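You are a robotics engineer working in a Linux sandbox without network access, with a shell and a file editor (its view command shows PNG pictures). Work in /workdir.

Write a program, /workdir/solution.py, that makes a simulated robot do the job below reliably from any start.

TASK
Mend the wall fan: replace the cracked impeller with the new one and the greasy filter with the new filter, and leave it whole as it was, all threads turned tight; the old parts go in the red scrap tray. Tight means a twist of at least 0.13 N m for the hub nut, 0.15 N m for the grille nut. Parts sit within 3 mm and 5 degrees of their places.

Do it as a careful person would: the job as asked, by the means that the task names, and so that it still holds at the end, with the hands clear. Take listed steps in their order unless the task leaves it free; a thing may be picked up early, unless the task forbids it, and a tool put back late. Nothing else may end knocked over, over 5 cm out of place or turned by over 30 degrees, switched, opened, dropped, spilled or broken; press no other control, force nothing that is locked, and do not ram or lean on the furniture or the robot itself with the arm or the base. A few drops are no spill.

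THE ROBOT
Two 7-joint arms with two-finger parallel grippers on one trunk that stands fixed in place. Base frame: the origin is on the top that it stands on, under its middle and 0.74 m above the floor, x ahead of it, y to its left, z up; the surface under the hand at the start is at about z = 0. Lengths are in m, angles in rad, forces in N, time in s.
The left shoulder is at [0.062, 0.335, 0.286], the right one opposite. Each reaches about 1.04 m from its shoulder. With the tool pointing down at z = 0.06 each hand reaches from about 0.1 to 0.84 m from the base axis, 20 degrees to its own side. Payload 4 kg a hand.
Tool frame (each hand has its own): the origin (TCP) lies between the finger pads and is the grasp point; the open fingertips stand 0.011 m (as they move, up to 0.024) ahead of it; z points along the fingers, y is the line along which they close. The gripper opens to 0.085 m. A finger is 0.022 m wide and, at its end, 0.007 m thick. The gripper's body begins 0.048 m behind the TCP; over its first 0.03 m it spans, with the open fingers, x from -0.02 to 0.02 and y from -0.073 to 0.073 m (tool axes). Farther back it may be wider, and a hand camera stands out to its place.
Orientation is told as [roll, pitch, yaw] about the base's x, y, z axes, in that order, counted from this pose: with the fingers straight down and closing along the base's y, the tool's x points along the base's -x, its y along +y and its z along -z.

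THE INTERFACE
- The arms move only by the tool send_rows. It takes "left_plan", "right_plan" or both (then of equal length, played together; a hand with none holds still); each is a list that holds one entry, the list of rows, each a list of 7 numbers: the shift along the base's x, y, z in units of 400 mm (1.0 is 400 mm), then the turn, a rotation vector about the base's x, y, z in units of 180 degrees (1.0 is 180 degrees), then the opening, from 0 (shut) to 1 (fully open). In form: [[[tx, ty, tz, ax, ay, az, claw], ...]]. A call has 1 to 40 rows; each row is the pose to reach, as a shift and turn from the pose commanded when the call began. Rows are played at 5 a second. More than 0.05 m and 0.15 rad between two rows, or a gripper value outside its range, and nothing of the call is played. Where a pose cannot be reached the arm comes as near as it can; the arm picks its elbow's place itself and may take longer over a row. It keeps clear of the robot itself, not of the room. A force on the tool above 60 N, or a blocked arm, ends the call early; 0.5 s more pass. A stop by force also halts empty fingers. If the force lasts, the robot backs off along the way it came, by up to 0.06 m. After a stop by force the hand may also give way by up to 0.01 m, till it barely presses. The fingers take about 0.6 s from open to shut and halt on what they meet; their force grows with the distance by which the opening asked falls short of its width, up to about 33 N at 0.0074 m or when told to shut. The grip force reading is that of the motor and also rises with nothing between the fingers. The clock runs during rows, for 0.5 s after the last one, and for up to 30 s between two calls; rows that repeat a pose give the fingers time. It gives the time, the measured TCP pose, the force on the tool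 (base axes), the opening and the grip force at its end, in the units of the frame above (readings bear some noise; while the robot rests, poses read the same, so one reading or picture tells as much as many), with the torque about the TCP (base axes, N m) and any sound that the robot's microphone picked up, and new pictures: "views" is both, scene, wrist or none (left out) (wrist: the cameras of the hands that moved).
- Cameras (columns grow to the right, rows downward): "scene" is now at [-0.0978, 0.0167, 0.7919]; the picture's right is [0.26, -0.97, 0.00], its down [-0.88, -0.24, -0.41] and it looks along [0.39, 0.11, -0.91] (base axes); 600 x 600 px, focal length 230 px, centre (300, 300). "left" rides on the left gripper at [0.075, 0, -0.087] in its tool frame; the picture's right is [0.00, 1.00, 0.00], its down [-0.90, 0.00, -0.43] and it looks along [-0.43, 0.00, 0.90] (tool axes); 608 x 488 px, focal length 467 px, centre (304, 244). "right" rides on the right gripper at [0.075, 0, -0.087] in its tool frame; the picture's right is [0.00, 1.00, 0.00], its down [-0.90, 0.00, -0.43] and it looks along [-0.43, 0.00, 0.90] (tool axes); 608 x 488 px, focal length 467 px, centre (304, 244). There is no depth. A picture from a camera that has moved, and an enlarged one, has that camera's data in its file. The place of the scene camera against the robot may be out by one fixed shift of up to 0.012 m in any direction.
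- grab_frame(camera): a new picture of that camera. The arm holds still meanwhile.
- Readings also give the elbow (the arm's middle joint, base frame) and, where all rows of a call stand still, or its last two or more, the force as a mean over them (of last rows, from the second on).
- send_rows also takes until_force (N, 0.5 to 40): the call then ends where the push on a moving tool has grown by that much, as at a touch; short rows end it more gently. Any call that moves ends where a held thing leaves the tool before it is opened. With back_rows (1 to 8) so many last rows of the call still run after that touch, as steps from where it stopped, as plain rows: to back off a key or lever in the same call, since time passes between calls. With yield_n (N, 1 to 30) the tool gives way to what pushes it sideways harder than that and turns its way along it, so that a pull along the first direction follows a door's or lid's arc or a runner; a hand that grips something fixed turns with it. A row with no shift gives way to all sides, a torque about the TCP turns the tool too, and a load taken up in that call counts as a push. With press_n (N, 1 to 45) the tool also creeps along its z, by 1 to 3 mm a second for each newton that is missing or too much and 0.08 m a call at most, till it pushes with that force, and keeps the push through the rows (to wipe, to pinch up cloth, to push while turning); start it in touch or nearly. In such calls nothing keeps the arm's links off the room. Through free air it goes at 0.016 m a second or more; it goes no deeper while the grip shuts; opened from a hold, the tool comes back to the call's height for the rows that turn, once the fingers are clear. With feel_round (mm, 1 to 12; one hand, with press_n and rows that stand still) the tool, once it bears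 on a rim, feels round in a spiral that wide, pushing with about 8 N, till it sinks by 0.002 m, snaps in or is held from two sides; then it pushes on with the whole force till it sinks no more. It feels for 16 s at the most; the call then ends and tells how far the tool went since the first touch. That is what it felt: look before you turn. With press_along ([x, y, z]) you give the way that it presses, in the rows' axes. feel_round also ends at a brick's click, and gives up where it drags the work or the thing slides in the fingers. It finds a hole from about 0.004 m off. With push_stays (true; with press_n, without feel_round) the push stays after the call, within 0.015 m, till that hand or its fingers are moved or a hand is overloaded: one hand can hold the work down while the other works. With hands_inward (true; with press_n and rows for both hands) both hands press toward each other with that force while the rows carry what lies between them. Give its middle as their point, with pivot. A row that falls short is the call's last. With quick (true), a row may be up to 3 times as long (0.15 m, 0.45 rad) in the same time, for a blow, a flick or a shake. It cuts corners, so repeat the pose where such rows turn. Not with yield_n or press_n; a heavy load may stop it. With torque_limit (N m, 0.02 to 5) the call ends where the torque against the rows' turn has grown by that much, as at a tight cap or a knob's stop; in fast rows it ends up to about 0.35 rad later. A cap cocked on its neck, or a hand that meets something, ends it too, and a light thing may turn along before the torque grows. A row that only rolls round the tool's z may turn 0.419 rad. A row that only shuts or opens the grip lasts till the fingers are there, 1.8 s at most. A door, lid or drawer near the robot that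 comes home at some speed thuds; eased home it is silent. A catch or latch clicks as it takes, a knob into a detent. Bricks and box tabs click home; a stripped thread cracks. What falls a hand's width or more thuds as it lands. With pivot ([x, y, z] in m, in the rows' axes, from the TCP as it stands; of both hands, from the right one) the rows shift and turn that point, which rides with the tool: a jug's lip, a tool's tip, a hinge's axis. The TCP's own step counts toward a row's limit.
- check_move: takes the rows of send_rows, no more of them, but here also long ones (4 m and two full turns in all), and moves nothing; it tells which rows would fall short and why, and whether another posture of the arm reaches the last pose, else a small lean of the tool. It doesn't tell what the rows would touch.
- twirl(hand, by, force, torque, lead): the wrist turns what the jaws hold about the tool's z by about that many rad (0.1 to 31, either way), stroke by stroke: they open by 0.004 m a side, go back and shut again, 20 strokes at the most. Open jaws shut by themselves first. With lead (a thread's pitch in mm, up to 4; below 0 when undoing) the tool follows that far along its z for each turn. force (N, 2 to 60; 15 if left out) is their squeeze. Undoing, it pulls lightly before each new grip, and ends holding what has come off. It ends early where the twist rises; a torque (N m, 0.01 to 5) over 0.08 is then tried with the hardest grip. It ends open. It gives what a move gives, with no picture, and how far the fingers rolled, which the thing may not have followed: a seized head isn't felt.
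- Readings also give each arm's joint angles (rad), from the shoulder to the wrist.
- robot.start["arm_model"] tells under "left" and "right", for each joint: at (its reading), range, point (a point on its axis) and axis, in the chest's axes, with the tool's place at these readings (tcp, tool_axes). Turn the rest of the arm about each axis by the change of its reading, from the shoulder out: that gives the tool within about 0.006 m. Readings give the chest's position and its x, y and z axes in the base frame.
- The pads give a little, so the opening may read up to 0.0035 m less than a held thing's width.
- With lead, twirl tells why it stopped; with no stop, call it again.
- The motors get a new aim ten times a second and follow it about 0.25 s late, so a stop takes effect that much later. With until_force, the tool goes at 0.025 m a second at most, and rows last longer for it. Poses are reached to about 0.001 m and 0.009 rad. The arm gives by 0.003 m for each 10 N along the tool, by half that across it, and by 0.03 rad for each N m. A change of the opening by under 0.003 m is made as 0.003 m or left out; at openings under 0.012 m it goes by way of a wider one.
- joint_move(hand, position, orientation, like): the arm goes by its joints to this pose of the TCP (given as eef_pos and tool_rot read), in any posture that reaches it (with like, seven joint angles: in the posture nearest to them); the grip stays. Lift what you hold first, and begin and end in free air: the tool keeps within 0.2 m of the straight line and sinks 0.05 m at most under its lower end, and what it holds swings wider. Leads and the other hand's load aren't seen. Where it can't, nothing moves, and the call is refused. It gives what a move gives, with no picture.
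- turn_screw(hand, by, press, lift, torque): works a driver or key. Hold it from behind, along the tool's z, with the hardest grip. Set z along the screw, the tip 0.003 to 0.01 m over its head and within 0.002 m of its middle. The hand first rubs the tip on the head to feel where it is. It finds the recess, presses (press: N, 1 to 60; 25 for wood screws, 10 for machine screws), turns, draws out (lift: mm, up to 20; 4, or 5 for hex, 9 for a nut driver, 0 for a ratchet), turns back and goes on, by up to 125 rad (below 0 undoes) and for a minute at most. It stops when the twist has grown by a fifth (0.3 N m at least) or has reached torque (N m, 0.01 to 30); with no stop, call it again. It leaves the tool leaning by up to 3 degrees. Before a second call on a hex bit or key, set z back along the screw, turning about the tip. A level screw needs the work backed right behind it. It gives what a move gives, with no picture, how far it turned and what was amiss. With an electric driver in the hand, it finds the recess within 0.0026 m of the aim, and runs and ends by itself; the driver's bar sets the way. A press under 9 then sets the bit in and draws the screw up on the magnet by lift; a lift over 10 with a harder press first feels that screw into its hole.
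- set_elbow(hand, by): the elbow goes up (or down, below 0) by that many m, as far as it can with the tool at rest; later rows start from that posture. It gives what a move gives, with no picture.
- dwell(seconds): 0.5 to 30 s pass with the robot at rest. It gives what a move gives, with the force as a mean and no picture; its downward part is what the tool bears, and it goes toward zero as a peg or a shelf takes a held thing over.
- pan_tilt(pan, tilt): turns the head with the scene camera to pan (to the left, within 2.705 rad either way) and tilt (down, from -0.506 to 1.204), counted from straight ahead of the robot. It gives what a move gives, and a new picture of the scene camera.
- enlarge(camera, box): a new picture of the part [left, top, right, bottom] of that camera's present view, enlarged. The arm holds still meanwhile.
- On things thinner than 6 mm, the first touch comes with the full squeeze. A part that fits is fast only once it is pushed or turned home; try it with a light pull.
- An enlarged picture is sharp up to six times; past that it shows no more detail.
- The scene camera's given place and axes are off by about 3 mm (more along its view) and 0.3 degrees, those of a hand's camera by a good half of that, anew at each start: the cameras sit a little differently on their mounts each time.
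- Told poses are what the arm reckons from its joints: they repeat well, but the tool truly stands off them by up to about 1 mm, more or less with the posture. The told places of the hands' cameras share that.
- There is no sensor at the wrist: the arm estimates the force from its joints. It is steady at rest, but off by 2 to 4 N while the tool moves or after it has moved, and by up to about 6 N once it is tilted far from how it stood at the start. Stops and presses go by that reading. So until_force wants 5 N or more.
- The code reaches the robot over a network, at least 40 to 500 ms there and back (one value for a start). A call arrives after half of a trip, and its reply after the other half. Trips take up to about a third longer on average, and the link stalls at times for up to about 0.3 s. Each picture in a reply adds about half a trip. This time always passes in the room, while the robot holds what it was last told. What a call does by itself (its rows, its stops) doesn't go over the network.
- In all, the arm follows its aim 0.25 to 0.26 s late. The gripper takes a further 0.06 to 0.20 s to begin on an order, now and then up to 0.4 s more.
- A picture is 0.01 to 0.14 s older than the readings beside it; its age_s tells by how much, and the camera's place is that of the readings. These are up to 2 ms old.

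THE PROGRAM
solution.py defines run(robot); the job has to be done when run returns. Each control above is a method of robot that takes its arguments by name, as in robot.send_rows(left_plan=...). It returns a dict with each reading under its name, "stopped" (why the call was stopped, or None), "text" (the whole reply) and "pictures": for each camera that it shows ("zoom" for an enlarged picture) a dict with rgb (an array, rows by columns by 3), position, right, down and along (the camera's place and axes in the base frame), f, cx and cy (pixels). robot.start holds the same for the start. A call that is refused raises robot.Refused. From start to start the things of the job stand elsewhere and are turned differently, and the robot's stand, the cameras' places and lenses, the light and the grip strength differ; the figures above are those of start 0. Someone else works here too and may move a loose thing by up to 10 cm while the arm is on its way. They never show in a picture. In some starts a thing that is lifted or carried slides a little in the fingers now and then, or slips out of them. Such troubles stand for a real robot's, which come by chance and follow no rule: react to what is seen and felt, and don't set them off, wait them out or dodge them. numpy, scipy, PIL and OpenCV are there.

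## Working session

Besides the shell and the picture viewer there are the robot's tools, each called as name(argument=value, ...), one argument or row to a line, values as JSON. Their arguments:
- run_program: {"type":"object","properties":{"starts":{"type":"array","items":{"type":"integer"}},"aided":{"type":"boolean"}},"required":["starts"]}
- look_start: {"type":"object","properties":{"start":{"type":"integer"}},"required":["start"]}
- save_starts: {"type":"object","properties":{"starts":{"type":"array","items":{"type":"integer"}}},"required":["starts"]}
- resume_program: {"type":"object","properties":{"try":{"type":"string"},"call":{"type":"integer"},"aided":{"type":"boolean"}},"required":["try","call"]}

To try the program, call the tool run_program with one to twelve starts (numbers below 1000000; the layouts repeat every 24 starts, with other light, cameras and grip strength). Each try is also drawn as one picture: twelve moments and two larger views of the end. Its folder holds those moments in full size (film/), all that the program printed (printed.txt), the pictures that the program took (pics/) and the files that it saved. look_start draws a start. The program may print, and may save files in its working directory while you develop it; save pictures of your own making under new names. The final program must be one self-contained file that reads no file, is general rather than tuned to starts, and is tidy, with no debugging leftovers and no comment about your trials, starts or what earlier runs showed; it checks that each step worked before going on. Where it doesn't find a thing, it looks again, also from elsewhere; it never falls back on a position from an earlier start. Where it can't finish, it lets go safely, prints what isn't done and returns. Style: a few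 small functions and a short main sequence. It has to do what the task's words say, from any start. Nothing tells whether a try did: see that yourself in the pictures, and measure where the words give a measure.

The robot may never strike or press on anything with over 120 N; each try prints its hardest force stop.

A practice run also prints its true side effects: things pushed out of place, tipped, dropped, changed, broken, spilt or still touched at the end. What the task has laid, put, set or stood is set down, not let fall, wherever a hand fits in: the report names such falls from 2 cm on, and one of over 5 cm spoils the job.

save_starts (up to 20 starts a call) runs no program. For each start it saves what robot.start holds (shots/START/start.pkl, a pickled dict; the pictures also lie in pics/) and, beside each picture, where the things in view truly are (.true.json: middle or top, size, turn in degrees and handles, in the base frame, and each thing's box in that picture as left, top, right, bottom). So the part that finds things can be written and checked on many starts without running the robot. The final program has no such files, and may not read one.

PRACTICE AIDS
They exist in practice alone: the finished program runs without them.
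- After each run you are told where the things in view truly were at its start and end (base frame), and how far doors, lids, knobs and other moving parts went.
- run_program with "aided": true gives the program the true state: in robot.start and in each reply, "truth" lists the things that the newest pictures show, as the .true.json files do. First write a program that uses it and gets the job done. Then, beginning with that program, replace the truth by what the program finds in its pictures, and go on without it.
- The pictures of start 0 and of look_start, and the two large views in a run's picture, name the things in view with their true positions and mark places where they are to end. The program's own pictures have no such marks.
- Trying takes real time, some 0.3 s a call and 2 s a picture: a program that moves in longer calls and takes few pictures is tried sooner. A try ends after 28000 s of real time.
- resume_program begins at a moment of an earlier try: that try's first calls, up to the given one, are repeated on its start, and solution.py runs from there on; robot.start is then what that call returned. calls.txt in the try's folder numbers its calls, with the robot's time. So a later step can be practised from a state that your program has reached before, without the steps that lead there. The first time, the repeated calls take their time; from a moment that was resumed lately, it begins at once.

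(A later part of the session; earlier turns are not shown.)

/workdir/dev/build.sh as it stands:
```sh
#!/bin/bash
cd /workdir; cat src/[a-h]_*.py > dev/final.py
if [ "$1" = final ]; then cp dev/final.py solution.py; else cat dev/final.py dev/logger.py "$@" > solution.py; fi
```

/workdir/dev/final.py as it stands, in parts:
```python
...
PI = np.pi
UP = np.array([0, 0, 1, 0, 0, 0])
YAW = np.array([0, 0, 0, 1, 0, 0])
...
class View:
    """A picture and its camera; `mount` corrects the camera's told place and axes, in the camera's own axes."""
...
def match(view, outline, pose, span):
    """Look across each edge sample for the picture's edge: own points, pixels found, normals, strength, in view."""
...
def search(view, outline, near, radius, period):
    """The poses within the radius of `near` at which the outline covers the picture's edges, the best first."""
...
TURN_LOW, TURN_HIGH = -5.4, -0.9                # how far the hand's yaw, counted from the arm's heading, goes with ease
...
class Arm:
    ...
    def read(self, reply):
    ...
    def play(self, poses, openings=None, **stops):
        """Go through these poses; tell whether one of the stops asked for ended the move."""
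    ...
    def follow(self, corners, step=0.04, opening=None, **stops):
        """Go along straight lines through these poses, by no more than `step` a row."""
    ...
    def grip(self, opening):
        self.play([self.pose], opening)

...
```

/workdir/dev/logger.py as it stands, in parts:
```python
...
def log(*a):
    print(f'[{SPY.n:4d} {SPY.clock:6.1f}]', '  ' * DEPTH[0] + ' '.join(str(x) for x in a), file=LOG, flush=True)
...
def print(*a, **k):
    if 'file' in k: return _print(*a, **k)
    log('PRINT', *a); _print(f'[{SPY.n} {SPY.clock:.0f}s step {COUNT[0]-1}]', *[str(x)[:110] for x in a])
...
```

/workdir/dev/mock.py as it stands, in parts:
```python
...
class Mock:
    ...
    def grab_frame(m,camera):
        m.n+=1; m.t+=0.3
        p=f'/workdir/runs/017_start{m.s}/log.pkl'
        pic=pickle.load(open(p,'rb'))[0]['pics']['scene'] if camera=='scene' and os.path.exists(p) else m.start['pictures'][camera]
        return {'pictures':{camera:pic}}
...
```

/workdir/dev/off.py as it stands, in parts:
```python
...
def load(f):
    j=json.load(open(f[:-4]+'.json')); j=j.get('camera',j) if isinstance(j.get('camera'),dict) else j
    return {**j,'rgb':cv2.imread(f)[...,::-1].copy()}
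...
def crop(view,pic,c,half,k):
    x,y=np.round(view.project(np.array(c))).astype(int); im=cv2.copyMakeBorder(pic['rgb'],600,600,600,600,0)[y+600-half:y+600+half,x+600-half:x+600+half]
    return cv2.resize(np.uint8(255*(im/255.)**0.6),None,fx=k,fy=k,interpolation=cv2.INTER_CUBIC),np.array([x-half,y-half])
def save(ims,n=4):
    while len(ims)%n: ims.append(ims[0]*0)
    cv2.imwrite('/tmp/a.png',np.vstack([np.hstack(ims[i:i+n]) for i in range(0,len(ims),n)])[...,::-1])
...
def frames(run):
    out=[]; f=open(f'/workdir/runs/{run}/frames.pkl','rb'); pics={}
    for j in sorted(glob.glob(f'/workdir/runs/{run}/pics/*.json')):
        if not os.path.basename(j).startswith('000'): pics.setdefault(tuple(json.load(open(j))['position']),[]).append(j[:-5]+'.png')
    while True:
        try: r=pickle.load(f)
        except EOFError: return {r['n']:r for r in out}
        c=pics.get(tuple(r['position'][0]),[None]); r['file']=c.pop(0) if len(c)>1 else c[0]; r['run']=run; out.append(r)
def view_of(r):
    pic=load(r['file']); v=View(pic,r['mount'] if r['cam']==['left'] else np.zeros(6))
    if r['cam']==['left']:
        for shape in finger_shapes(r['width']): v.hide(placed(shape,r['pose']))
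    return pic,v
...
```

View /tmp/a.png

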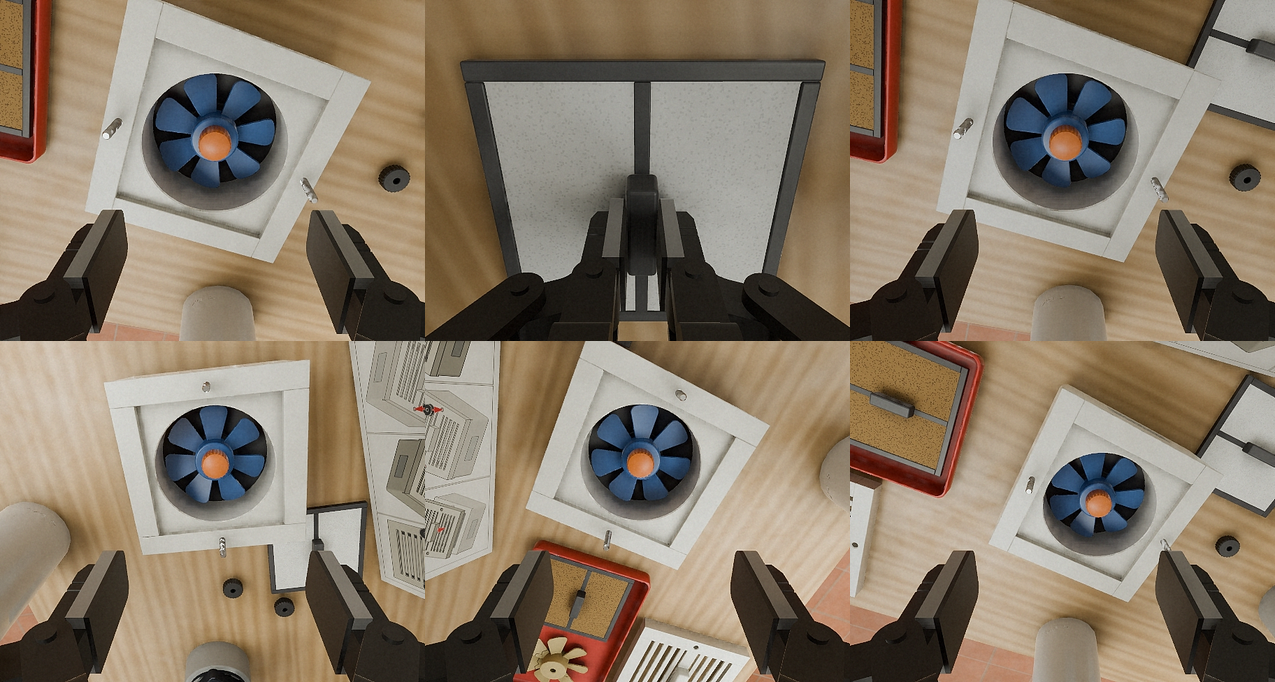

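```bash
cd /workdir; echo 'TRIES=3' > /tmp/few.py; dev/build.sh /tmp/few.py; rm -rf runs/02[0-7]_*/pics runs/01*_*/pics; df -h /workdir | tail -1
```

```text
/dev/vda        252G  4.1G   78G   5% /
```

run_program(
  starts=[25,26,30,31,32,33,37,38,39,40,41,42],
  aided=true,
)

```text
start 25: the program ran to its end; ended at 1599 s after 468 calls; force stops 0; side effects: none; picture: runs/033_start25/film.png
truly, at the start (base frame, m): fan housing middle [0.109, 0.158, 0.055], turned -93.0 degrees; new impeller middle [0.278, -0.009, 0.012], turned 96.0 degrees; new filter middle [0.218, -0.251, 0.011], turned -133.0 degrees; fan grille middle [0.109, 0.158, 0.097], turned -93.0 degrees; grille nut middle [0.113, 0.232, 0.107], turned -93.0 degrees; grille nut middle [0.106, 0.084, 0.107], turned -93.0 degrees; greasy filter middle [0.109, 0.158, 0.083], turned -93.0 degrees; leaflet middle [0.503, 0.169, 0.133], turned -92.0 degrees; red scrap tray middle [0.26, 0.44, 0.013], turned -90.0 degrees
truly, at the end (base frame, m): fan housing middle [0.111, 0.159, 0.055], turned -93.0 degrees; new filter middle [0.111, 0.159, 0.083], turned -92.0 degrees; fan grille middle [0.111, 0.159, 0.097], turned -93.0 degrees; grille nut middle [0.115, 0.233, 0.107], turned 39.0 degrees; grille nut middle [0.108, 0.085, 0.107], turned 58.0 degrees; cracked impeller middle [0.271, 0.375, 0.016], turned -43.0 degrees; greasy filter middle [0.261, 0.504, 0.015], turned 0.0 degrees; red scrap tray top [0.26, 0.44, 0.004], turned -90.0 degrees
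[468 1599s step 16] The fan is mended.

start 26: the program ran to its end; ended at 1744 s after 470 calls; force stops 0; side effects: none; picture: runs/033_start26/film.png
truly, at the start (base frame, m): fan housing middle [0.287, 0.478, 0.055], turned -126.0 degrees; new impeller middle [0.374, 0.281, 0.012], turned -76.0 degrees; new filter middle [0.248, 0.046, 0.011], turned -160.0 degrees; fan grille middle [0.287, 0.478, 0.097], turned -126.0 degrees; grille nut middle [0.331, 0.538, 0.107], turned -126.0 degrees; grille nut middle [0.244, 0.418, 0.107], turned -126.0 degrees; greasy filter middle [0.287, 0.478, 0.083], turned -126.0 degrees; red scrap tray top [0.566, 0.481, 0.004], turned -135.0 degrees; leaflet middle [0.6, 0.217, 0.133], turned -135.0 degrees; red scrap tray middle [0.566, 0.481, 0.013], turned -135.0 degrees
truly, at the end (base frame, m): fan housing middle [0.287, 0.476, 0.055], turned -126.0 degrees; new filter middle [0.286, 0.478, 0.083], turned -126.0 degrees; fan grille middle [0.286, 0.477, 0.097], turned -126.0 degrees; grille nut middle [0.331, 0.536, 0.107], turned 0.0 degrees; grille nut middle [0.243, 0.417, 0.107], turned 20.0 degrees; cracked impeller middle [0.61, 0.524, 0.016], turned -97.0 degrees; greasy filter middle [0.521, 0.434, 0.015], turned -135.0 degrees; red scrap tray top [0.566, 0.481, 0.004], turned -135.0 degrees
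[155 606s step 6] Trouble: stopped in row 10 (left hand): the held thing left the tool; the commanded pose is now the measured o
[470 1744s step 16] The fan is mended.

start 30: the program ran to its end; ended at 1095 s after 355 calls; force stops 0; side effects: wf spinner is still touched; picture: runs/033_start30/film.png
truly, at the start (base frame, m): fan housing middle [0.263, 0.208, 0.055], turned -170.0 degrees; new impeller middle [-0.093, 0.104, 0.012], turned 46.0 degrees; new filter middle [0.123, -0.135, 0.011], turned 30.0 degrees; fan grille middle [0.263, 0.208, 0.097], turned -170.0 degrees; grille nut middle [0.336, 0.221, 0.107], turned -170.0 degrees; grille nut middle [0.19, 0.195, 0.107], turned -170.0 degrees; greasy filter middle [0.263, 0.208, 0.083], turned -170.0 degrees; red scrap tray top [0.495, 0.41, 0.004], turned -135.0 degrees; leaflet middle [0.468, 0.023, 0.133], turned -127.0 degrees; red scrap tray middle [0.495, 0.41, 0.013], turned -135.0 degrees
truly, at the end (base frame, m): 
[115 503s step 4] Trouble: stopped in row 17 (left hand): the held thing left the tool; the commanded pose is now the measured o
[313 1013s step 10] Trouble: stopped in row 5 (left hand): the held thing left the tool; the commanded pose is now the measured on
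[322 1028s step 10] Trouble: the fingers did not shut on the hub nut
[347 1075s step 10] Trouble: the fingers did not shut on the hub nut
[355 1095s step 11] Not done: tighten the hub nut; fit the new filter; fit the grille; tighten the first grille nut; tighten the s

start 31: the program ran to its end; ended at 1608 s after 474 calls; force stops 0; side effects: none; picture: runs/033_start31/film.png
truly, at the start (base frame, m): fan housing middle [0.304, 0.225, 0.055], turned -142.0 degrees; new impeller middle [0.081, 0.121, 0.012], turned 62.0 degrees; new filter middle [0.101, -0.13, 0.011], turned 150.0 degrees; fan grille middle [0.304, 0.225, 0.097], turned -142.0 degrees; grille nut middle [0.363, 0.271, 0.107], turned -142.0 degrees; grille nut middle [0.246, 0.18, 0.107], turned -142.0 degrees; greasy filter middle [0.304, 0.225, 0.083], turned -142.0 degrees; red scrap tray top [0.495, 0.41, 0.004], turned -135.0 degrees; leaflet middle [0.508, 0.092, 0.133], turned -142.0 degrees; red scrap tray middle [0.495, 0.41, 0.013], turned -135.0 degrees
truly, at the end (base frame, m): fan housing middle [0.299, 0.215, 0.055], turned -142.0 degrees; new filter middle [0.299, 0.215, 0.083], turned -142.0 degrees; fan grille middle [0.299, 0.214, 0.097], turned -143.0 degrees; grille nut middle [0.358, 0.26, 0.107], turned -2.0 degrees; grille nut middle [0.241, 0.169, 0.107], turned -28.0 degrees; cracked impeller middle [0.541, 0.454, 0.016], turned -82.0 degrees; greasy filter middle [0.45, 0.364, 0.015], turned -135.0 degrees; red scrap tray top [0.495, 0.41, 0.004], turned -135.0 degrees
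[474 1608s step 16] The fan is mended.

start 32: the program ran to its end; ended at 1657 s after 474 calls; force stops 0; side effects: none; picture: runs/033_start32/film.png
truly, at the start (base frame, m): fan housing middle [0.272, 0.275, 0.055], turned -65.0 degrees; new impeller middle [0.129, 0.068, 0.012], turned -99.0 degrees; new filter middle [0.114, -0.093, 0.011], turned 178.0 degrees; fan grille middle [0.272, 0.275, 0.097], turned -65.0 degrees; grille nut middle [0.24, 0.342, 0.107], turned -65.0 degrees; grille nut middle [0.304, 0.208, 0.107], turned -65.0 degrees; greasy filter middle [0.272, 0.275, 0.083], turned -65.0 degrees; red scrap tray top [0.26, 0.54, 0.004], turned -90.0 degrees; leaflet middle [0.512, 0.252, 0.133], turned -87.0 degrees; red scrap tray middle [0.26, 0.54, 0.013], turned -90.0 degrees
truly, at the end (base frame, m): fan housing middle [0.272, 0.274, 0.055], turned -64.0 degrees; new filter middle [0.272, 0.273, 0.083], turned -64.0 degrees; fan grille middle [0.272, 0.274, 0.097], turned -65.0 degrees; grille nut middle [0.24, 0.341, 0.107], turned 114.0 degrees; grille nut middle [0.304, 0.207, 0.107], turned 53.0 degrees; cracked impeller middle [0.262, 0.477, 0.016], turned 0.0 degrees; greasy filter middle [0.261, 0.605, 0.015], turned 0.0 degrees; red scrap tray top [0.26, 0.54, 0.004], turned -90.0 degrees
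[1 2s step 0] Trouble: the arm fell short of a pose
[474 1657s step 16] The fan is mended.

start 33: the program ran to its end; ended at 1596 s after 460 calls; force stops 0; side effects: none; picture: runs/033_start33/film.png
truly, at the start (base frame, m): fan housing middle [0.268, 0.265, 0.055], turned -71.0 degrees; new impeller middle [0.231, 0.034, 0.012], turned -16.0 degrees; new filter middle [0.191, -0.143, 0.011], turned 36.0 degrees; fan grille middle [0.268, 0.265, 0.097], turned -71.0 degrees; grille nut middle [0.245, 0.335, 0.107], turned -71.0 degrees; grille nut middle [0.292, 0.195, 0.107], turned -71.0 degrees; greasy filter middle [0.268, 0.265, 0.083], turned -71.0 degrees; red scrap tray top [0.26, 0.54, 0.004], turned -90.0 degrees; leaflet middle [0.525, 0.21, 0.133], turned -81.0 degrees; red scrap tray middle [0.26, 0.54, 0.013], turned -90.0 degrees
truly, at the end (base frame, m): fan housing middle [0.268, 0.264, 0.055], turned -71.0 degrees; new filter middle [0.268, 0.263, 0.083], turned 109.0 degrees; fan grille middle [0.268, 0.263, 0.097], turned -71.0 degrees; grille nut middle [0.244, 0.334, 0.107], turned -10.0 degrees; grille nut middle [0.292, 0.194, 0.107], turned 123.0 degrees; cracked impeller middle [0.261, 0.605, 0.016], turned 1.0 degrees; greasy filter middle [0.26, 0.477, 0.015], turned 0.0 degrees; red scrap tray top [0.26, 0.54, 0.004], turned -90.0 degrees
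[460 1596s step 16] The fan is mended.

start 37: the program ran to its end; ended at 1653 s after 445 calls; force stops 0; side effects: none; picture: runs/033_start37/film.png
truly, at the start (base frame, m): fan housing middle [0.252, 0.4, 0.055], turned -132.0 degrees; new impeller middle [0.193, 0.078, 0.012], turned 143.0 degrees; new filter middle [0.107, -0.097, 0.011], turned -73.0 degrees; fan grille middle [0.252, 0.4, 0.097], turned -132.0 degrees; grille nut middle [0.301, 0.455, 0.107], turned -132.0 degrees; grille nut middle [0.202, 0.344, 0.107], turned -132.0 degrees; greasy filter middle [0.252, 0.4, 0.083], turned -132.0 degrees; red scrap tray top [0.566, 0.481, 0.004], turned -135.0 degrees; leaflet middle [0.554, 0.172, 0.133], turned -138.0 degrees; red scrap tray middle [0.566, 0.481, 0.013], turned -135.0 degrees
truly, at the end (base frame, m): fan housing middle [0.252, 0.401, 0.055], turned -132.0 degrees; new filter middle [0.251, 0.401, 0.083], turned 48.0 degrees; fan grille middle [0.252, 0.401, 0.097], turned -132.0 degrees; grille nut middle [0.301, 0.457, 0.107], turned 31.0 degrees; grille nut middle [0.202, 0.346, 0.107], turned -36.0 degrees; cracked impeller middle [0.604, 0.532, 0.016], turned -89.0 degrees; greasy filter middle [0.521, 0.435, 0.015], turned -135.0 degrees; red scrap tray top [0.566, 0.481, 0.004], turned -135.0 degrees
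[445 1653s step 16] The fan is mended.

start 38: the program ran to its end; ended at 1606 s after 495 calls; force stops 0; side effects: none; picture: runs/033_start38/film.png
truly, at the start (base frame, m): fan housing middle [0.248, 0.414, 0.055], turned -117.0 degrees; new impeller middle [0.126, 0.162, 0.012], turned -26.0 degrees; new filter middle [0.155, -0.034, 0.011], turned 129.0 degrees; fan grille middle [0.248, 0.414, 0.097], turned -117.0 degrees; grille nut middle [0.281, 0.48, 0.107], turned -117.0 degrees; grille nut middle [0.214, 0.348, 0.107], turned -117.0 degrees; greasy filter middle [0.248, 0.414, 0.083], turned -117.0 degrees; red scrap tray top [0.566, 0.481, 0.004], turned -135.0 degrees; leaflet middle [0.549, 0.167, 0.133], turned -131.0 degrees; red scrap tray middle [0.566, 0.481, 0.013], turned -135.0 degrees
truly, at the end (base frame, m): fan housing middle [0.249, 0.414, 0.055], turned -117.0 degrees; new filter middle [0.249, 0.414, 0.083], turned -117.0 degrees; fan grille middle [0.249, 0.414, 0.097], turned -117.0 degrees; grille nut middle [0.283, 0.48, 0.107], turned 1.0 degrees; grille nut middle [0.216, 0.348, 0.107], turned -4.0 degrees; cracked impeller middle [0.613, 0.526, 0.016], turned -73.0 degrees; greasy filter middle [0.523, 0.437, 0.015], turned -135.0 degrees; red scrap tray top [0.566, 0.481, 0.004], turned -135.0 degrees
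[27 52s step 1] Trouble: stopped in row 1 (left hand): the held thing left the tool; the commanded pose is now the measured on
[338 1100s step 11] Trouble: stopped in row 6 (left hand): the held thing left the tool; the commanded pose is now the measured on
[495 1606s step 16] The fan is mended.

start 39: the program ran to its end; ended at 1640 s after 462 calls; force stops 0; side effects: none; picture: runs/033_start39/film.png
truly, at the start (base frame, m): fan housing middle [0.301, 0.288, 0.055], turned -95.0 degrees; new impeller middle [0.162, -0.027, 0.012], turned -98.0 degrees; new filter middle [0.079, 0.143, 0.011], turned 70.0 degrees; fan grille middle [0.301, 0.288, 0.097], turned -95.0 degrees; grille nut middle [0.308, 0.362, 0.107], turned -95.0 degrees; grille nut middle [0.295, 0.214, 0.107], turned -95.0 degrees; greasy filter middle [0.301, 0.288, 0.083], turned -95.0 degrees; red scrap tray top [0.566, 0.481, 0.004], turned -135.0 degrees; leaflet middle [0.574, 0.13, 0.133], turned -146.0 degrees; red scrap tray middle [0.566, 0.481, 0.013], turned -135.0 degrees
truly, at the end (base frame, m): fan housing middle [0.311, 0.276, 0.055], turned -95.0 degrees; new filter middle [0.311, 0.277, 0.083], turned 85.0 degrees; fan grille middle [0.312, 0.276, 0.097], turned -95.0 degrees; grille nut middle [0.318, 0.349, 0.107], turned 99.0 degrees; grille nut middle [0.304, 0.202, 0.107], turned 142.0 degrees; cracked impeller middle [0.612, 0.526, 0.016], turned -62.0 degrees; greasy filter middle [0.521, 0.435, 0.015], turned -45.0 degrees; red scrap tray top [0.566, 0.481, 0.004], turned -135.0 degrees
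[462 1640s step 16] The fan is mended.

start 40: the program ran to its end; ended at 1646 s after 492 calls; force stops 0; side effects: none; picture: runs/033_start40/film.png
truly, at the start (base frame, m): fan housing middle [0.17, 0.152, 0.055], turned -120.0 degrees; new impeller middle [0.297, -0.072, 0.012], turned 4.0 degrees; new filter middle [0.23, -0.244, 0.011], turned 167.0 degrees; fan grille middle [0.17, 0.152, 0.097], turned -120.0 degrees; grille nut middle [0.207, 0.216, 0.107], turned -120.0 degrees; grille nut middle [0.132, 0.088, 0.107], turned -120.0 degrees; greasy filter middle [0.17, 0.152, 0.083], turned -120.0 degrees; red scrap tray top [0.26, 0.44, 0.004], turned -90.0 degrees; leaflet middle [0.484, 0.243, 0.133], turned -86.0 degrees; red scrap tray middle [0.26, 0.44, 0.013], turned -90.0 degrees
truly, at the end (base frame, m): fan housing middle [0.168, 0.151, 0.055], turned -120.0 degrees; new filter middle [0.168, 0.15, 0.083], turned -121.0 degrees; fan grille middle [0.168, 0.15, 0.097], turned -120.0 degrees; grille nut middle [0.205, 0.215, 0.107], turned 70.0 degrees; grille nut middle [0.131, 0.087, 0.107], turned -61.0 degrees; cracked impeller middle [0.26, 0.374, 0.016], turned -60.0 degrees; greasy filter middle [0.261, 0.504, 0.015], turned 0.0 degrees; red scrap tray top [0.26, 0.44, 0.004], turned -90.0 degrees
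[346 1148s step 12] Trouble: stopped in row 3 (left hand): the held thing left the tool; the commanded pose is now the measured on
[465 1603s step 15] Trouble: stopped in row 3 (left hand): the held thing left the tool; the commanded pose is now the measured on
[492 1646s step 16] The fan is mended.

start 41: the program ran to its end; ended at 1571 s after 461 calls; force stops 0; side effects: none; picture: runs/033_start41/film.png
truly, at the start (base frame, m): fan housing middle [0.164, 0.068, 0.055], turned -90.0 degrees; new impeller middle [0.315, -0.123, 0.012], turned 103.0 degrees; new filter middle [0.274, -0.283, 0.011], turned 6.0 degrees; fan grille middle [0.164, 0.068, 0.097], turned -90.0 degrees; grille nut middle [0.164, 0.142, 0.107], turned -90.0 degrees; grille nut middle [0.163, -0.006, 0.107], turned -90.0 degrees; greasy filter middle [0.164, 0.068, 0.083], turned -90.0 degrees; red scrap tray top [0.26, 0.34, 0.004], turned -90.0 degrees; leaflet middle [0.505, 0.051, 0.133], turned -89.0 degrees; red scrap tray middle [0.26, 0.34, 0.013], turned -90.0 degrees
truly, at the end (base frame, m): fan housing middle [0.166, 0.067, 0.055], turned -90.0 degrees; new filter middle [0.166, 0.067, 0.083], turned -90.0 degrees; fan grille middle [0.166, 0.067, 0.097], turned -90.0 degrees; grille nut middle [0.167, 0.141, 0.107], turned 17.0 degrees; grille nut middle [0.166, -0.007, 0.107], turned 82.0 degrees; cracked impeller middle [0.27, 0.274, 0.016], turned -42.0 degrees; greasy filter middle [0.26, 0.403, 0.015], turned 0.0 degrees; red scrap tray top [0.26, 0.34, 0.004], turned -90.0 degrees
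[461 1571s step 16] The fan is mended.

start 42: the program ran to its end; ended at 1592 s after 479 calls; force stops 0; side effects: none; picture: runs/033_start42/film.png
truly, at the start (base frame, m): fan housing middle [0.282, 0.369, 0.055], turned -151.0 degrees; new impeller middle [0.341, 0.146, 0.012], turned -137.0 degrees; new filter middle [0.131, -0.061, 0.011], turned 32.0 degrees; fan grille middle [0.282, 0.369, 0.097], turned -151.0 degrees; grille nut middle [0.347, 0.405, 0.107], turned -151.0 degrees; grille nut middle [0.218, 0.333, 0.107], turned -151.0 degrees; greasy filter middle [0.282, 0.369, 0.083], turned -151.0 degrees; red scrap tray top [0.566, 0.481, 0.004], turned -135.0 degrees; leaflet middle [0.574, 0.099, 0.133], turned -130.0 degrees; red scrap tray middle [0.566, 0.481, 0.013], turned -135.0 degrees
truly, at the end (base frame, m): fan housing middle [0.284, 0.369, 0.055], turned -151.0 degrees; new filter middle [0.283, 0.37, 0.083], turned -151.0 degrees; fan grille middle [0.283, 0.37, 0.097], turned -151.0 degrees; grille nut middle [0.348, 0.405, 0.107], turned -34.0 degrees; grille nut middle [0.219, 0.334, 0.107], turned -11.0 degrees; cracked impeller middle [0.611, 0.525, 0.016], turned -118.0 degrees; greasy filter middle [0.52, 0.435, 0.015], turned -135.0 degrees; red scrap tray top [0.566, 0.481, 0.004], turned -135.0 degrees
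[347 1133s step 13] Trouble: there is no way to grip the grille nut
[479 1592s step 16] The fan is mended.
```

```bash
cd /workdir; cat > /tmp/probe.py <<'E'

def run(robot):
    import pickle
    s0 = pickle.loads(START)
    robot.start.setdefault('arm_model', s0['arm_model'])
    arm = Arm(robot, 'left'); arm.opening = 0.0
    def show(tag):
        r = robot.grab_frame(camera='left')
        print(tag, np.round(arm.pose, 4), r.get('left_wrist_force'), r.get('left_width'), [(t['name'][:10], t['centre'], t['yaw'], t['tilt']) for t in r['truth'] if t['name'] in ('grille nut', 'fan housing', 'fan grille')])
    print(robot.start['text'][-400:])
    show('lowered')
    start = arm.pose.copy()
    turn = (TURN_LOW - TURN_HIGH) * (YAW + UP * 0.001 / (2 * PI))
    for k in range(1, 4):
        arm.follow([start + turn * k / 3]); show('turn')
    arm.grip(0.039); show('open')
    arm.play([*np.linspace(arm.pose, arm.pose + YAW * 4, 16)], 0.039); show('back')
E
python3 - <<'E'
import pickle
s=pickle.load(open('/workdir/shots/2/start.pkl','rb'))
open('/workdir/solution.py','w').write(open('/workdir/dev/final.py').read()+f"START={pickle.dumps({'arm_model':s['arm_model']})!r}\n"+open('/tmp/probe.py').read())
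E
grep -n -A60 'PRINT Trouble: stopped in row 5' runs/033_start30/log.txt | cut -c1-200 | grep -v joint | head -70; grep -B8 -m1 'PRINT Trouble: stopped in row 5' runs/033_start30/log.txt | cut -c1-200
```

```text
502:[ 313 1013.3] PRINT Trouble: stopped in row 5 (left hand): the held thing left the tool; the commanded pose is now the measured one
503-[ 313 1013.3] > let_go 
504-[ 314 1014.5]   . send_ left_=1 (165.4 85.4 142.1 | 1.984 0.005 0.005) f [-2.0, -0.1, -0.7] tz -0.05 w 0.0121 el [ 1.23  0.17  0.08  2.31 -0.03  0.65  0.04] 
505-[ 315 1015.7]   . send_ left_=2 (165.5 85.8 190.1 | 1.983 0.009 0.003) f [-0.4, -1.4, -1.0] tz 0.0 w 0.0121 el [ 1.23  0.06  0.08  2.23 -0.01  0.85  0.02] 
506-[ 315 1015.7] > fetch  hub nut
507-[ 315 1015.7]   > pick  hub nut  
508-[ 315 1015.7]     > approach  hub nut 
509-[ 315 1015.7]       > travel  (164.8 85.9 96.5 | -4.966 0.000 0.000) 0.059
510-[ 316 1018.1]         . send_ left_=7 (165.0 86.1 116.2 | 1.318 -0.002 -0.002) f [0.2, -0.5, -0.3] tz 0.02 w 0.0592 el [ 1.08  0.25 -0.1   2.35  0.05  0.55  0.6 ] 
511-[ 316 1018.1]       > find  hub nut
512-[ 317 1018.1]         < spot hub nut z0.000 r0.120 [0.5, 0.0, 0.0, 0.0] (173.8 83.0 -1.2 | -1.067 0.000 0.000) 0.0s
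513-[ 318 1020.2]       . send_ left_=1 (173.6 82.4 116.3 | 1.339 -0.002 -0.002) f [-0.6, 0.7, -2.8] tz 0.03 w 0.0392 el [ 1.06  0.26 -0.09  2.33  0.05  0.56  0.61] 
514-[ 319 1021.1]       . send_ left_=1 (173.4 83.4 116.4 | 1.348 0.004 0.005) f [1.1, 0.8, -2.8] tz 0.1 w 0.0392 el [ 1.04  0.26 -0.1   2.33  0.03  0.56  0.62] 
515-[ 320 1025.7]       . send_ left_=19 until=7 (174.3 82.6 25.0 | 1.339 -0.002 -0.002) f [1.4, 1.0, 0.2] tz -0.06 w 0.0392 el [ 1.11  0.55 -0.03  2.42  0.11  0.17  0.56] 
516-[ 320 1025.7]       < lower goal (173.8 83.0 5.3 | -4.940 0.000 0.000) height -0.3 0.0s
517-[ 321 1025.7]       < spot hub nut z-0.001 r0.005 [0.52] (173.5 85.9 -0.9 | -1.067 0.000 0.000) 0.0s
518-[ 321 1025.7]     > take_hold  hub nut
519-[ 322 1027.5]       . send_ left_=1 (174.3 82.6 25.2 | 1.339 0.000 -0.002) f [1.7, 1.0, 0.3] tz -0.06 w 0.0176 el [ 1.11  0.55 -0.03  2.42  0.11  0.17  0.56] 
520-[ 322 1027.5]       ! take_hold Trouble('the fingers did not shut on the hub nut')
521-[ 322 1027.5]     ! pick Trouble('the fingers did not shut on the hub nut')
522-[ 322 1027.5]   ! fetch Trouble('the fingers did not shut on the hub nut')
523-[ 322 1027.5] PRINT Trouble: the fingers did not shut on the hub nut
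524-[ 322 1027.5] > let_go 
525-[ 323 1028.7]   . send_ left_=1 (174.3 82.6 25.1 | 1.339 0.000 -0.002) f [1.6, 1.0, 0.1] tz -0.07 w 0.0299 el [ 1.11  0.55 -0.03  2.42  0.11  0.17  0.56] 
526-[ 324 1030.5]   . send_ left_=5 (173.5 82.9 191.2 | 1.339 0.002 -0.004) f [0.3, -0.2, -0.9] tz -0.01 w 0.0299 el [ 1.05  0.08 -0.09  2.2   0.01  0.86  0.65] 
527-[ 324 1030.5] > fetch  hub nut
528-[ 324 1030.5]   > pick  hub nut  
529-[ 324 1030.5]     > approach  hub nut 
530-[ 324 1030.5]       > travel  (173.5 85.9 95.6 | -5.258 0.000 0.000) 0.059
531-[ 325 1032.4]         . send_ left_=5 (174.4 85.2 114.8 | 1.026 -0.004 0.001) f [1.8, 1.0, 0.8] tz -0.06 w 0.0592 el [ 0.99  0.27 -0.18  2.33  0.09  0.56  0.88] 
532-[ 325 1032.4]       > find  hub nut
533-[ 326 1032.4]         < spot hub nut z0.000 r0.120 [0.41, 0.0, 0.0, 0.0] None 0.0s
534-[ 326 1032.4]         < spot hub nut z0.079 r0.085 [] None 0.0s
535-[ 326 1032.4]         < spot hub nut z0.052 r0.085 [0.0, 0.0] None 0.0s
536-[ 326 1032.4]         < spot hub nut z0.052 r0.085 [0.0, 0.0] None 0.0s
537-[ 326 1032.4]         > hover  (173.5 85.9 -0.9 | -1.067 0.000 0.000) 0.26 -2
538-[ 326 1032.4]           > travel  (193.5 85.9 260.0 | -3.144 0.000 0.000) 0.07
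539-[ 327 1034.3]             . send_ left_=2 (174.4 86.4 164.0 | 1.030 -0.003 0.002) f [0.8, 0.7, -0.9] tz 0.06 w 0.0592 el [ 0.95  0.14 -0.2   2.25  0.04  0.76  0.93] 
540-[ 328 1038.9]             . send_ left_=19 (192.8 85.3 279.8 | 3.138 0.000 0.007) f [0.3, -1.3, 0.3] tz -0.02 w 0.07 el [ 1.16 -0.04  0.09  1.99  0.    1.18 -1.07] 
541-[ 329 1038.9]         < spot hub nut z0.000 r0.250 [0.45, 0.0, 0.0, 0.0] (175.6 78.4 0.6 | -1.067 0.000 0.000) 0.1s
542-[ 329 1038.9]       > travel  (175.6 78.4 97.1 | -4.941 0.000 0.000) 0.059
543-[ 330 1043.5]         . send_ left_=16 (176.6 78.4 164.3 | 1.340 0.004 -0.005) f [1.1, -0.3, 0.2] tz -0.01 w 0.0592 el [ 1.03  0.15 -0.12  2.24  0.03  0.75  0.63] 
544-[ 330 1043.5]       > find  hub nut
545-[ 331 1043.5]         < spot hub nut z0.000 r0.120 [0.44, 0.0, 0.0, 0.0] None 0.0s
546-[ 331 1043.5]         < spot hub nut z0.079 r0.085 [0.3, 0.26] None 0.0s
547-[ 331 1043.5]         < spot hub nut z0.052 r0.085 [0.3, 0.26, 0.0] None 0.0s
548-[ 331 1043.5]         < spot hub nut z0.052 r0.085 [0.3, 0.26, 0.0] None 0.0s
549-[ 331 1043.5]         > hover  (175.6 78.4 0.6 | -1.067 0.000 0.000) 0.26 -2
550-[ 331 1043.5]           > travel  (195.6 78.3 260.0 | -3.148 0.000 0.000) 0.07
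551-[ 332 1048.2]             . send_ left_=16 (194.9 78.1 280.7 | 3.137 -0.002 0.002) f [0.3, -0.6, 0.8] tz 0.03 w 0.07 el [ 1.15 -0.02  0.08  1.97 -0.    1.19 -1.07] 
552-[ 333 1048.2]         < spot hub nut z0.000 r0.250 [0.5, 0.0, 0.0, 0.0] (175.5 78.8 0.9 | -1.067 0.000 0.000) 0.1s
553-[ 333 1048.2]       > travel  (175.5 78.8 97.4 | -4.941 0.000 0.000) 0.059
554-[ 334 1052.9]         . send_ left_=16 (175.7 79.2 164.2 | 1.344 -0.002 -0.002) f [1.4, -0.9, 0.4] tz -0.04 w 0.0592 el [ 1.01  0.15 -0.14  2.24  0.04  0.76  0.62] 
555-[ 334 1052.9]       > find  hub nut
556-[ 335 1052.9]         < spot hub nut z0.000 r0.120 [0.47, 0.0, 0.0, 0.0] (175.7 80.7 -1.3 | -1.067 0.000 0.000) 0.0s
557-[ 336 1054.8]       . send_ left_=1 (175.7 80.4 163.9 | 1.346 -0.002 -0.002) f [2.8, -2.1, 0.0] tz -0.04 w 0.0392 el [ 1.01  0.15 -0.14  2.24  0.03  0.76  0.62] 
558-[ 337 1055.8]       . send_ left_=1 (175.7 80.4 163.8 | 1.346 -0.002 -0.002) f [2.7, -2.2, 0.1] tz -0.04 w 0.0392 el [ 1.01  0.15 -0.14  2.24  0.03  0.76  0.62] 
559-[ 338 1062.2]       . send_ left_=28 until=7 (175.4 80.8 24.9 | 1.346 0.002 0.007) f [-1.0, 0.8, 0.3] tz 0.09 w 0.0392 el [ 1.08  0.55 -0.06  2.41  0.13  0.18  0.53] 
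560-[ 338 1062.2]       < lower goal (175.7 80.7 5.2 | -4.937 0.000 0.000) height -0.3 0.0s
561-[ 339 1062.2]       < spot hub nut z-0.001 r0.005 [0.44] None 0.0s
562-[ 340 1064.0]       . send_ left_=3 (175.6 81.6 117.9 | 1.348 0.005 0.005) f [0.1, -0.5, 0.0] tz -0.03 w 0.0392 el [ 1.03  0.26 -0.11  2.32  0.04  0.56  0.62] 
[ 310 1008.2]     > lift 
[ 311 1010.1]       . send_ left_=3 until=10 (140.4 74.8 39.0 | 1.536 0.005 -0.002) f [0.2, -0.9, 0.2] tz 0.01 w 0.026 el [ 1.24  0.5  -0.03  2.44  0.07  0.2   0.27] 
[ 311 1010.1] > lower_into_seat  hub nut
[ 311 1010.1]   > travel  (282.0 203.3 147.0 | -1.438 0.005 -0.002)
[ 312 1011.6]     . send_ left_=2 (140.1 74.7 91.9 | 1.536 0.005 -0.002) f [-1.3, 0.3, 0.1] tz -0.1 w 0.026 el [ 1.23  0.32 -0.04  2.38  0.03  0.44  0.32] 
[ 313 1013.3]     . send_ left_=15 (165.5 85.5 142.1 | 1.984 0.005 0.005) f [-0.7, 0.0, -0.5] tz -0.04 w 0.0 el [ 1.23  0.17  0.08  2.31 -0.03  0.65  0.04] stopped in row 5 (left hand): the held thing
[ 313 1013.3]     ! travel Trouble('stopped in row 5 (left hand): the held thing left the tool; the commanded pose is now the measured one')
[ 313 1013.3]   ! lower_into_seat Trouble('stopped in row 5 (left hand): the held thing left the tool; the commanded pose is now the measured one')
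[ 313 1013.3] PRINT Trouble: stopped in row 5 (left hand): the held thing left the tool; the commanded pose is now the measured one
```

resume_program(
  try="032_start26",
  call=402,
  aided=true,
)

```text
start 26: the program ran to its end; ended at 1499 s after 11 calls; force stops 0; side effects: none; picture: runs/034_start26/film.png
truly, at the start (base frame, m): fan housing middle [0.287, 0.478, 0.055], turned -126.0 degrees; new impeller middle [0.374, 0.281, 0.012], turned -76.0 degrees; new filter middle [0.248, 0.046, 0.011], turned -160.0 degrees; fan grille middle [0.287, 0.478, 0.097], turned -126.0 degrees; grille nut middle [0.331, 0.538, 0.107], turned -126.0 degrees; grille nut middle [0.244, 0.418, 0.107], turned -126.0 degrees; greasy filter middle [0.287, 0.478, 0.083], turned -126.0 degrees; red scrap tray top [0.566, 0.481, 0.004], turned -135.0 degrees; leaflet middle [0.6, 0.217, 0.133], turned -135.0 degrees; red scrap tray middle [0.566, 0.481, 0.013], turned -135.0 degrees
truly, at the end (base frame, m): fan housing middle [0.28, 0.486, 0.055], turned -80.0 degrees; new filter middle [0.28, 0.487, 0.083], turned -80.0 degrees; fan grille middle [0.279, 0.486, 0.097], turned -80.0 degrees; grille nut middle [0.267, 0.559, 0.113], turned -174.0 degrees; grille nut middle [0.292, 0.413, 0.107], turned 54.0 degrees; cracked impeller middle [0.606, 0.532, 0.016], turned -104.0 degrees; greasy filter middle [0.521, 0.435, 0.015], turned -135.0 degrees; red scrap tray top [0.566, 0.481, 0.004], turned -135.0 degrees; red scrap tray middle [0.566, 0.481, 0.013], turned -135.0 degrees
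right_elbow: [0.0369, -0.3571, 0.705]
left joints allow a turn about the tool's z of: [6.283, -2.443]
chest position: [-0.0001, 0.0001, 0.2858]
chest axes: [[1.0, 0.0, 0.0], [0.0, 1.0, 0.0], [0.0, 0.0, 1.0]]
head pan, tilt: [0.401, 1.019]
stopped in row 12 (left hand): the force on the tool changed by as much as was asked; the commanded pose now lies on the row's line, as far along as the tool got
lowered [ 0.2678  0.5586  0.1119 -0.089   0.009  -0.005 ] None None [('fan housin', [0.28, 0.486, 0.055], -81.0, 0), ('fan grille', [0.28, 0.485, 0.097], -81.0, 0), ('grille nut', [0.269, 0.558, 0.117], 75.0, 0), ('grille nut', [0.292, 0.413, 0.107], 53.0, 0)]
turn [ 0.2679  0.5593  0.1125 -1.585   0.014  -0.003 ] None None [('fan housin', [0.28, 0.486, 0.055], -81.0, 0), ('fan grille', [0.28, 0.485, 0.097], -81.0, 0), ('grille nut', [0.268, 0.558, 0.117], -11.0, 0), ('grille nut', [0.292, 0.413, 0.107], 53.0, 0)]
turn [ 0.2686  0.559   0.1126 -3.096   0.005  -0.011 ] None None [('fan housin', [0.28, 0.486, 0.055], -81.0, 0), ('fan grille', [0.28, 0.485, 0.097], -81.0, 0), ('grille nut', [0.267, 0.558, 0.117], -97.0, 0), ('grille nut', [0.292, 0.413, 0.107], 53.0, 0)]
turn [ 0.2678  0.5578  0.1123 -4.5902  0.005  -0.005 ] None None [('fan housin', [0.28, 0.486, 0.055], -81.0, 0), ('fan grille', [0.28, 0.485, 0.097], -81.0, 0), ('grille nut', [0.268, 0.559, 0.116], 177.0, 0), ('grille nut', [0.292, 0.413, 0.107], 53.0, 0)]
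open [ 2.6820e-01  5.5770e-01  1.1180e-01 -4.5922e+00  5.0000e-03 -4.0000e-03] None None [('fan housin', [0.28, 0.486, 0.055], -80.0, 0), ('fan grille', [0.279, 0.486, 0.097], -80.0, 0), ('grille nut', [0.267, 0.559, 0.113], -174.0, 0), ('grille nut', [0.292, 0.413, 0.107], 54.0, 0)]
back [ 0.2665  0.5581  0.1097 -0.583   0.005   0.002 ] None None [('fan housin', [0.28, 0.486, 0.055], -80.0, 0), ('fan grille', [0.279, 0.486, 0.097], -80.0, 0), ('grille nut', [0.267, 0.559, 0.113], -174.0, 0), ('grille nut', [0.292, 0.413, 0.107], 54.0, 0)]
```

```bash
cd /workdir; ls runs/034_start26/pics | head; cat > /tmp/t.py <<'E'
exec(open('/workdir/dev/off.py').read())
fs=['runs/032_start26/pics/444_left.png','runs/032_start26/pics/446_left.png','runs/032_start26/pics/452_left.png']+sorted(glob.glob('runs/034_start26/pics/*_left.png'))[-6:]
fs+=['runs/032_start26/pics/398_left.png','runs/032_start26/pics/402_left.png','runs/032_start26/pics/396_left.png']
ims=[]
for f in fs:
    im=cv2.imread(f)[...,::-1][240:440,204:404]; ims.append(cv2.resize(np.uint8(255*(im/255.)**0.55),None,fx=1.6,fy=1.6,interpolation=cv2.INTER_CUBIC))
    print(f,json.load(open(f[:-4]+'.json'))['position'])
save(ims,4)
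E
python3 /tmp/t.py
```

```text
456_left.json
456_left.png
458_left.json
458_left.png
460_left.json
460_left.png
462_left.json
462_left.png
464_left.json
464_left.png
runs/032_start26/pics/444_left.png [0.4227, -0.1079, 0.1142]
runs/032_start26/pics/446_left.png [0.4217, -0.1085, 0.1144]
runs/032_start26/pics/452_left.png [0.1968, 0.5655, 0.2544]
runs/034_start26/pics/456_left.png [0.1945, 0.5659, 0.2207]
runs/034_start26/pics/458_left.png [0.2698, 0.6329, 0.2211]
runs/034_start26/pics/460_left.png [0.3436, 0.5611, 0.2208]
runs/034_start26/pics/462_left.png [0.2772, 0.4837, 0.2202]
runs/034_start26/pics/464_left.png [0.2775, 0.4837, 0.2197]
runs/034_start26/pics/466_left.png [0.2051, 0.5992, 0.2178]
runs/032_start26/pics/398_left.png [0.3543, 0.1766, 0.1147]
runs/032_start26/pics/402_left.png [0.2309, 0.4546, 0.2544]
runs/032_start26/pics/396_left.png [0.3541, 0.1767, 0.1145]
```

View /tmp/a.png

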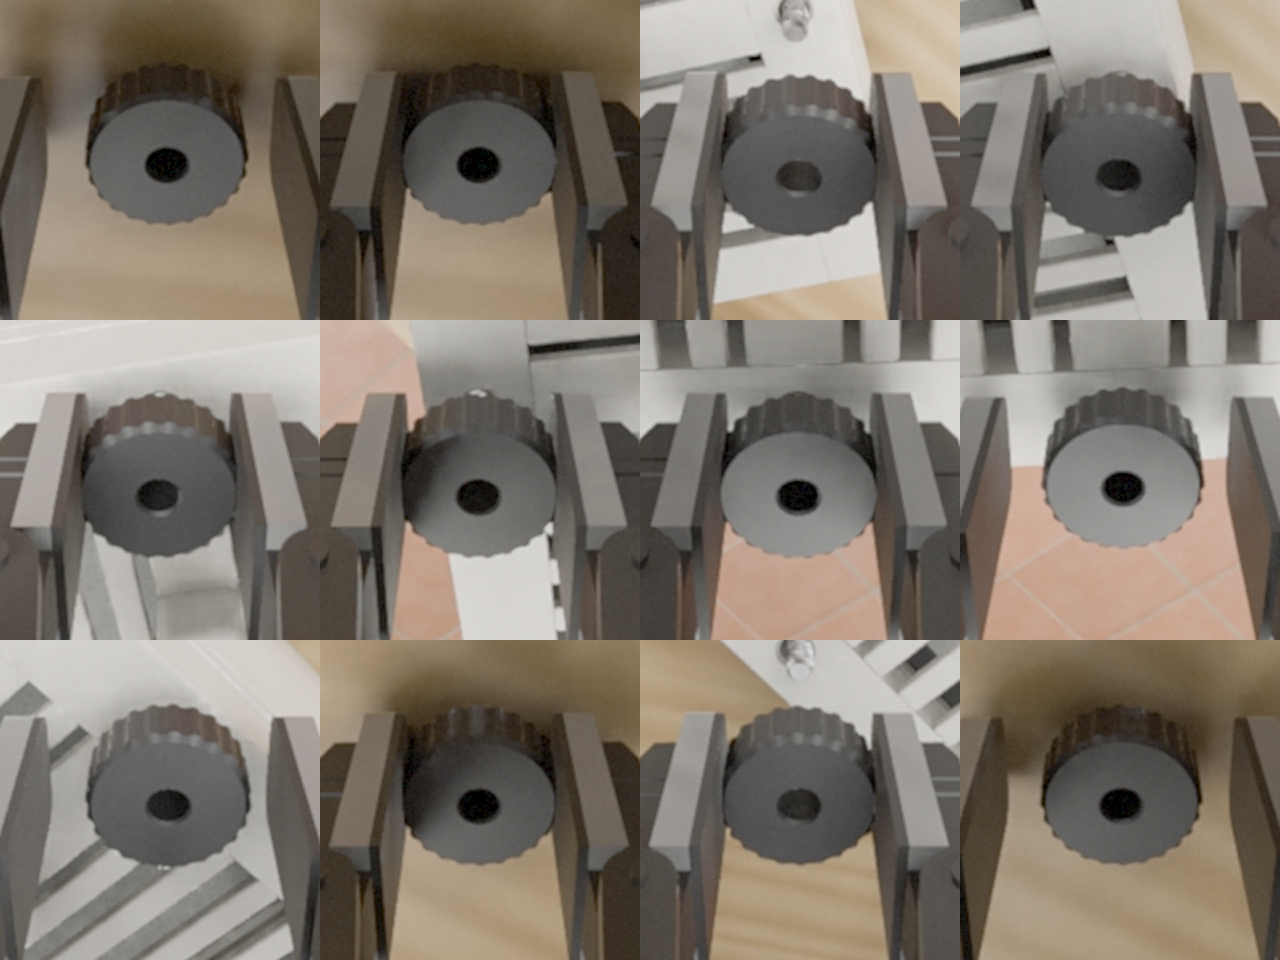

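```bash
cd /workdir; cat > dev/slips.py <<'E'
import re,glob,sys,numpy as np
for f in sorted(sum([glob.glob(f'/workdir/runs/{a}_*/log.txt') for a in sys.argv[1:]],[])):
    t0=None; path=[]
    for l in open(f):
        m=re.match(r'\[\s*(\d+)\s+([\d.]+)\]\s+(.*)',l)
        if not m: continue
        t=float(m[2]); s=m[3]
        if s.startswith('> take_hold'): part=s[12:].strip()
        p=re.search(r'^\. \w+.*?\(([-\d.]+) ([-\d.]+) ([-\d.]+) \|',s)
        if p: pos=np.array([float(x) for x in p.groups()]); path.append(pos)
        if s.startswith('> lift'): t0=t; path=path[-1:]
        if p and 'held thing left' in s and t0:
            P=np.array(path); print(f.split('/')[-2],part,f'dt {t-t0:.1f}s path {np.linalg.norm(np.diff(P,axis=0),axis=1).sum():.0f} rise {P[-1,2]-P[0,2]:.0f} side {np.linalg.norm((P[-1]-P[0])[:2]):.0f}')
E
python3 dev/slips.py 028 029 031 033; cat > /tmp/t.py <<'E'
exec(open('/workdir/dev/off.py').read())
F=frames('033_start30'); ims=[]
for n in (317,321,329,335,339):
    r=F[n]; print(n,[t for t in r['truth'] if 'nut' in t['name'] or 'spin' in t['name']][:1] if n<322 else '',[t['name'] for t in r['truth']]); pic,v=view_of(r); ims.append(crop(v,pic,(0.175,0.082,0.012),80,2)[0])
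G=[load(f'runs/032_start25/pics/{n}_left.png') for n in (462,465,468)]
for pic in G: ims.append(crop(View(pic),pic,(0.386,0.028,0.008),40,4)[0])
save(ims,4)
E
python3 /tmp/t.py; cat /tmp/slip.py
```

```text
028_start12 grille dt 3.3s path 116 rise 88 side 73
028_start6 greasy filter dt 3.4s path 54 rise 54 side 1
028_start6 fan dt 4.2s path 28 rise 13 side 13
028_start8 grille nut dt 12.4s path 693 rise 38 side 42
031_start13 grille nut dt 3.3s path 127 rise 102 side 71
031_start13 grille nut dt 3.6s path 113 rise 84 side 71
031_start16 fan dt 3.2s path 73 rise 15 side 58
031_start17 grille dt 1.8s path 24 rise 24 side 0
031_start7 grille dt 2.7s path 49 rise 49 side 0
031_start9 grille nut dt 9.0s path 291 rise -49 side 246
033_start26 greasy filter dt 3.0s path 45 rise 45 side 0
033_start30 grille nut dt 6.8s path 260 rise 20 side 233
033_start30 hub nut dt 5.1s path 122 rise 115 side 28
033_start38 fan dt 4.3s path 71 rise 12 side 56
033_start38 new filter dt 3.3s path 135 rise 48 side 117
033_start40 grille dt 2.9s path 92 rise 92 side 1
033_start40 fan dt 3.0s path 78 rise 15 side 65
317 [] []
321 [] []
329  []
335  []
339  []
TRIES=3
LAST=8
_lift = lift
DONE = set()
def lift(bench):
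    part = bench.held
    if part.name in ('grille', 'greasy filter', 'cracked impeller') and part.name not in DONE:
        DONE.add(part.name)
        rng = np.random.default_rng(int(1e4 * abs(bench.fan.pose[0])) + len(DONE))
        foot = bench.in_hand()[2]; rise = (0.135 - foot) * rng.uniform(0.55, 1.0)
        side = rng.normal(0, 0.0015, 2) if foot + rise > 0.11 else np.zeros(2)
        bench.arm.follow([bench.arm.pose + UP * rise], 0.005); bench.arm.follow([bench.arm.pose + np.r_[side, 0, 0, 0, 0]])
        bench.arm.grip(part.width + 0.01); bench.arm.grip(0)
        bench.look()
        t = [t for t in SPY.truth if t['name'] == NAMES.get(part.name, part.name) and 'centre' in t]
        _print('SLIP', part.name, round(rise, 3), np.round(side, 4), t and (np.round(np.array(t[0]['centre']) - np.r_[bench.fan.pose[:2], part.height / 2], 3), t[0]['tilt']))
        raise Trouble('forced slip')
    return _lift(bench)
```

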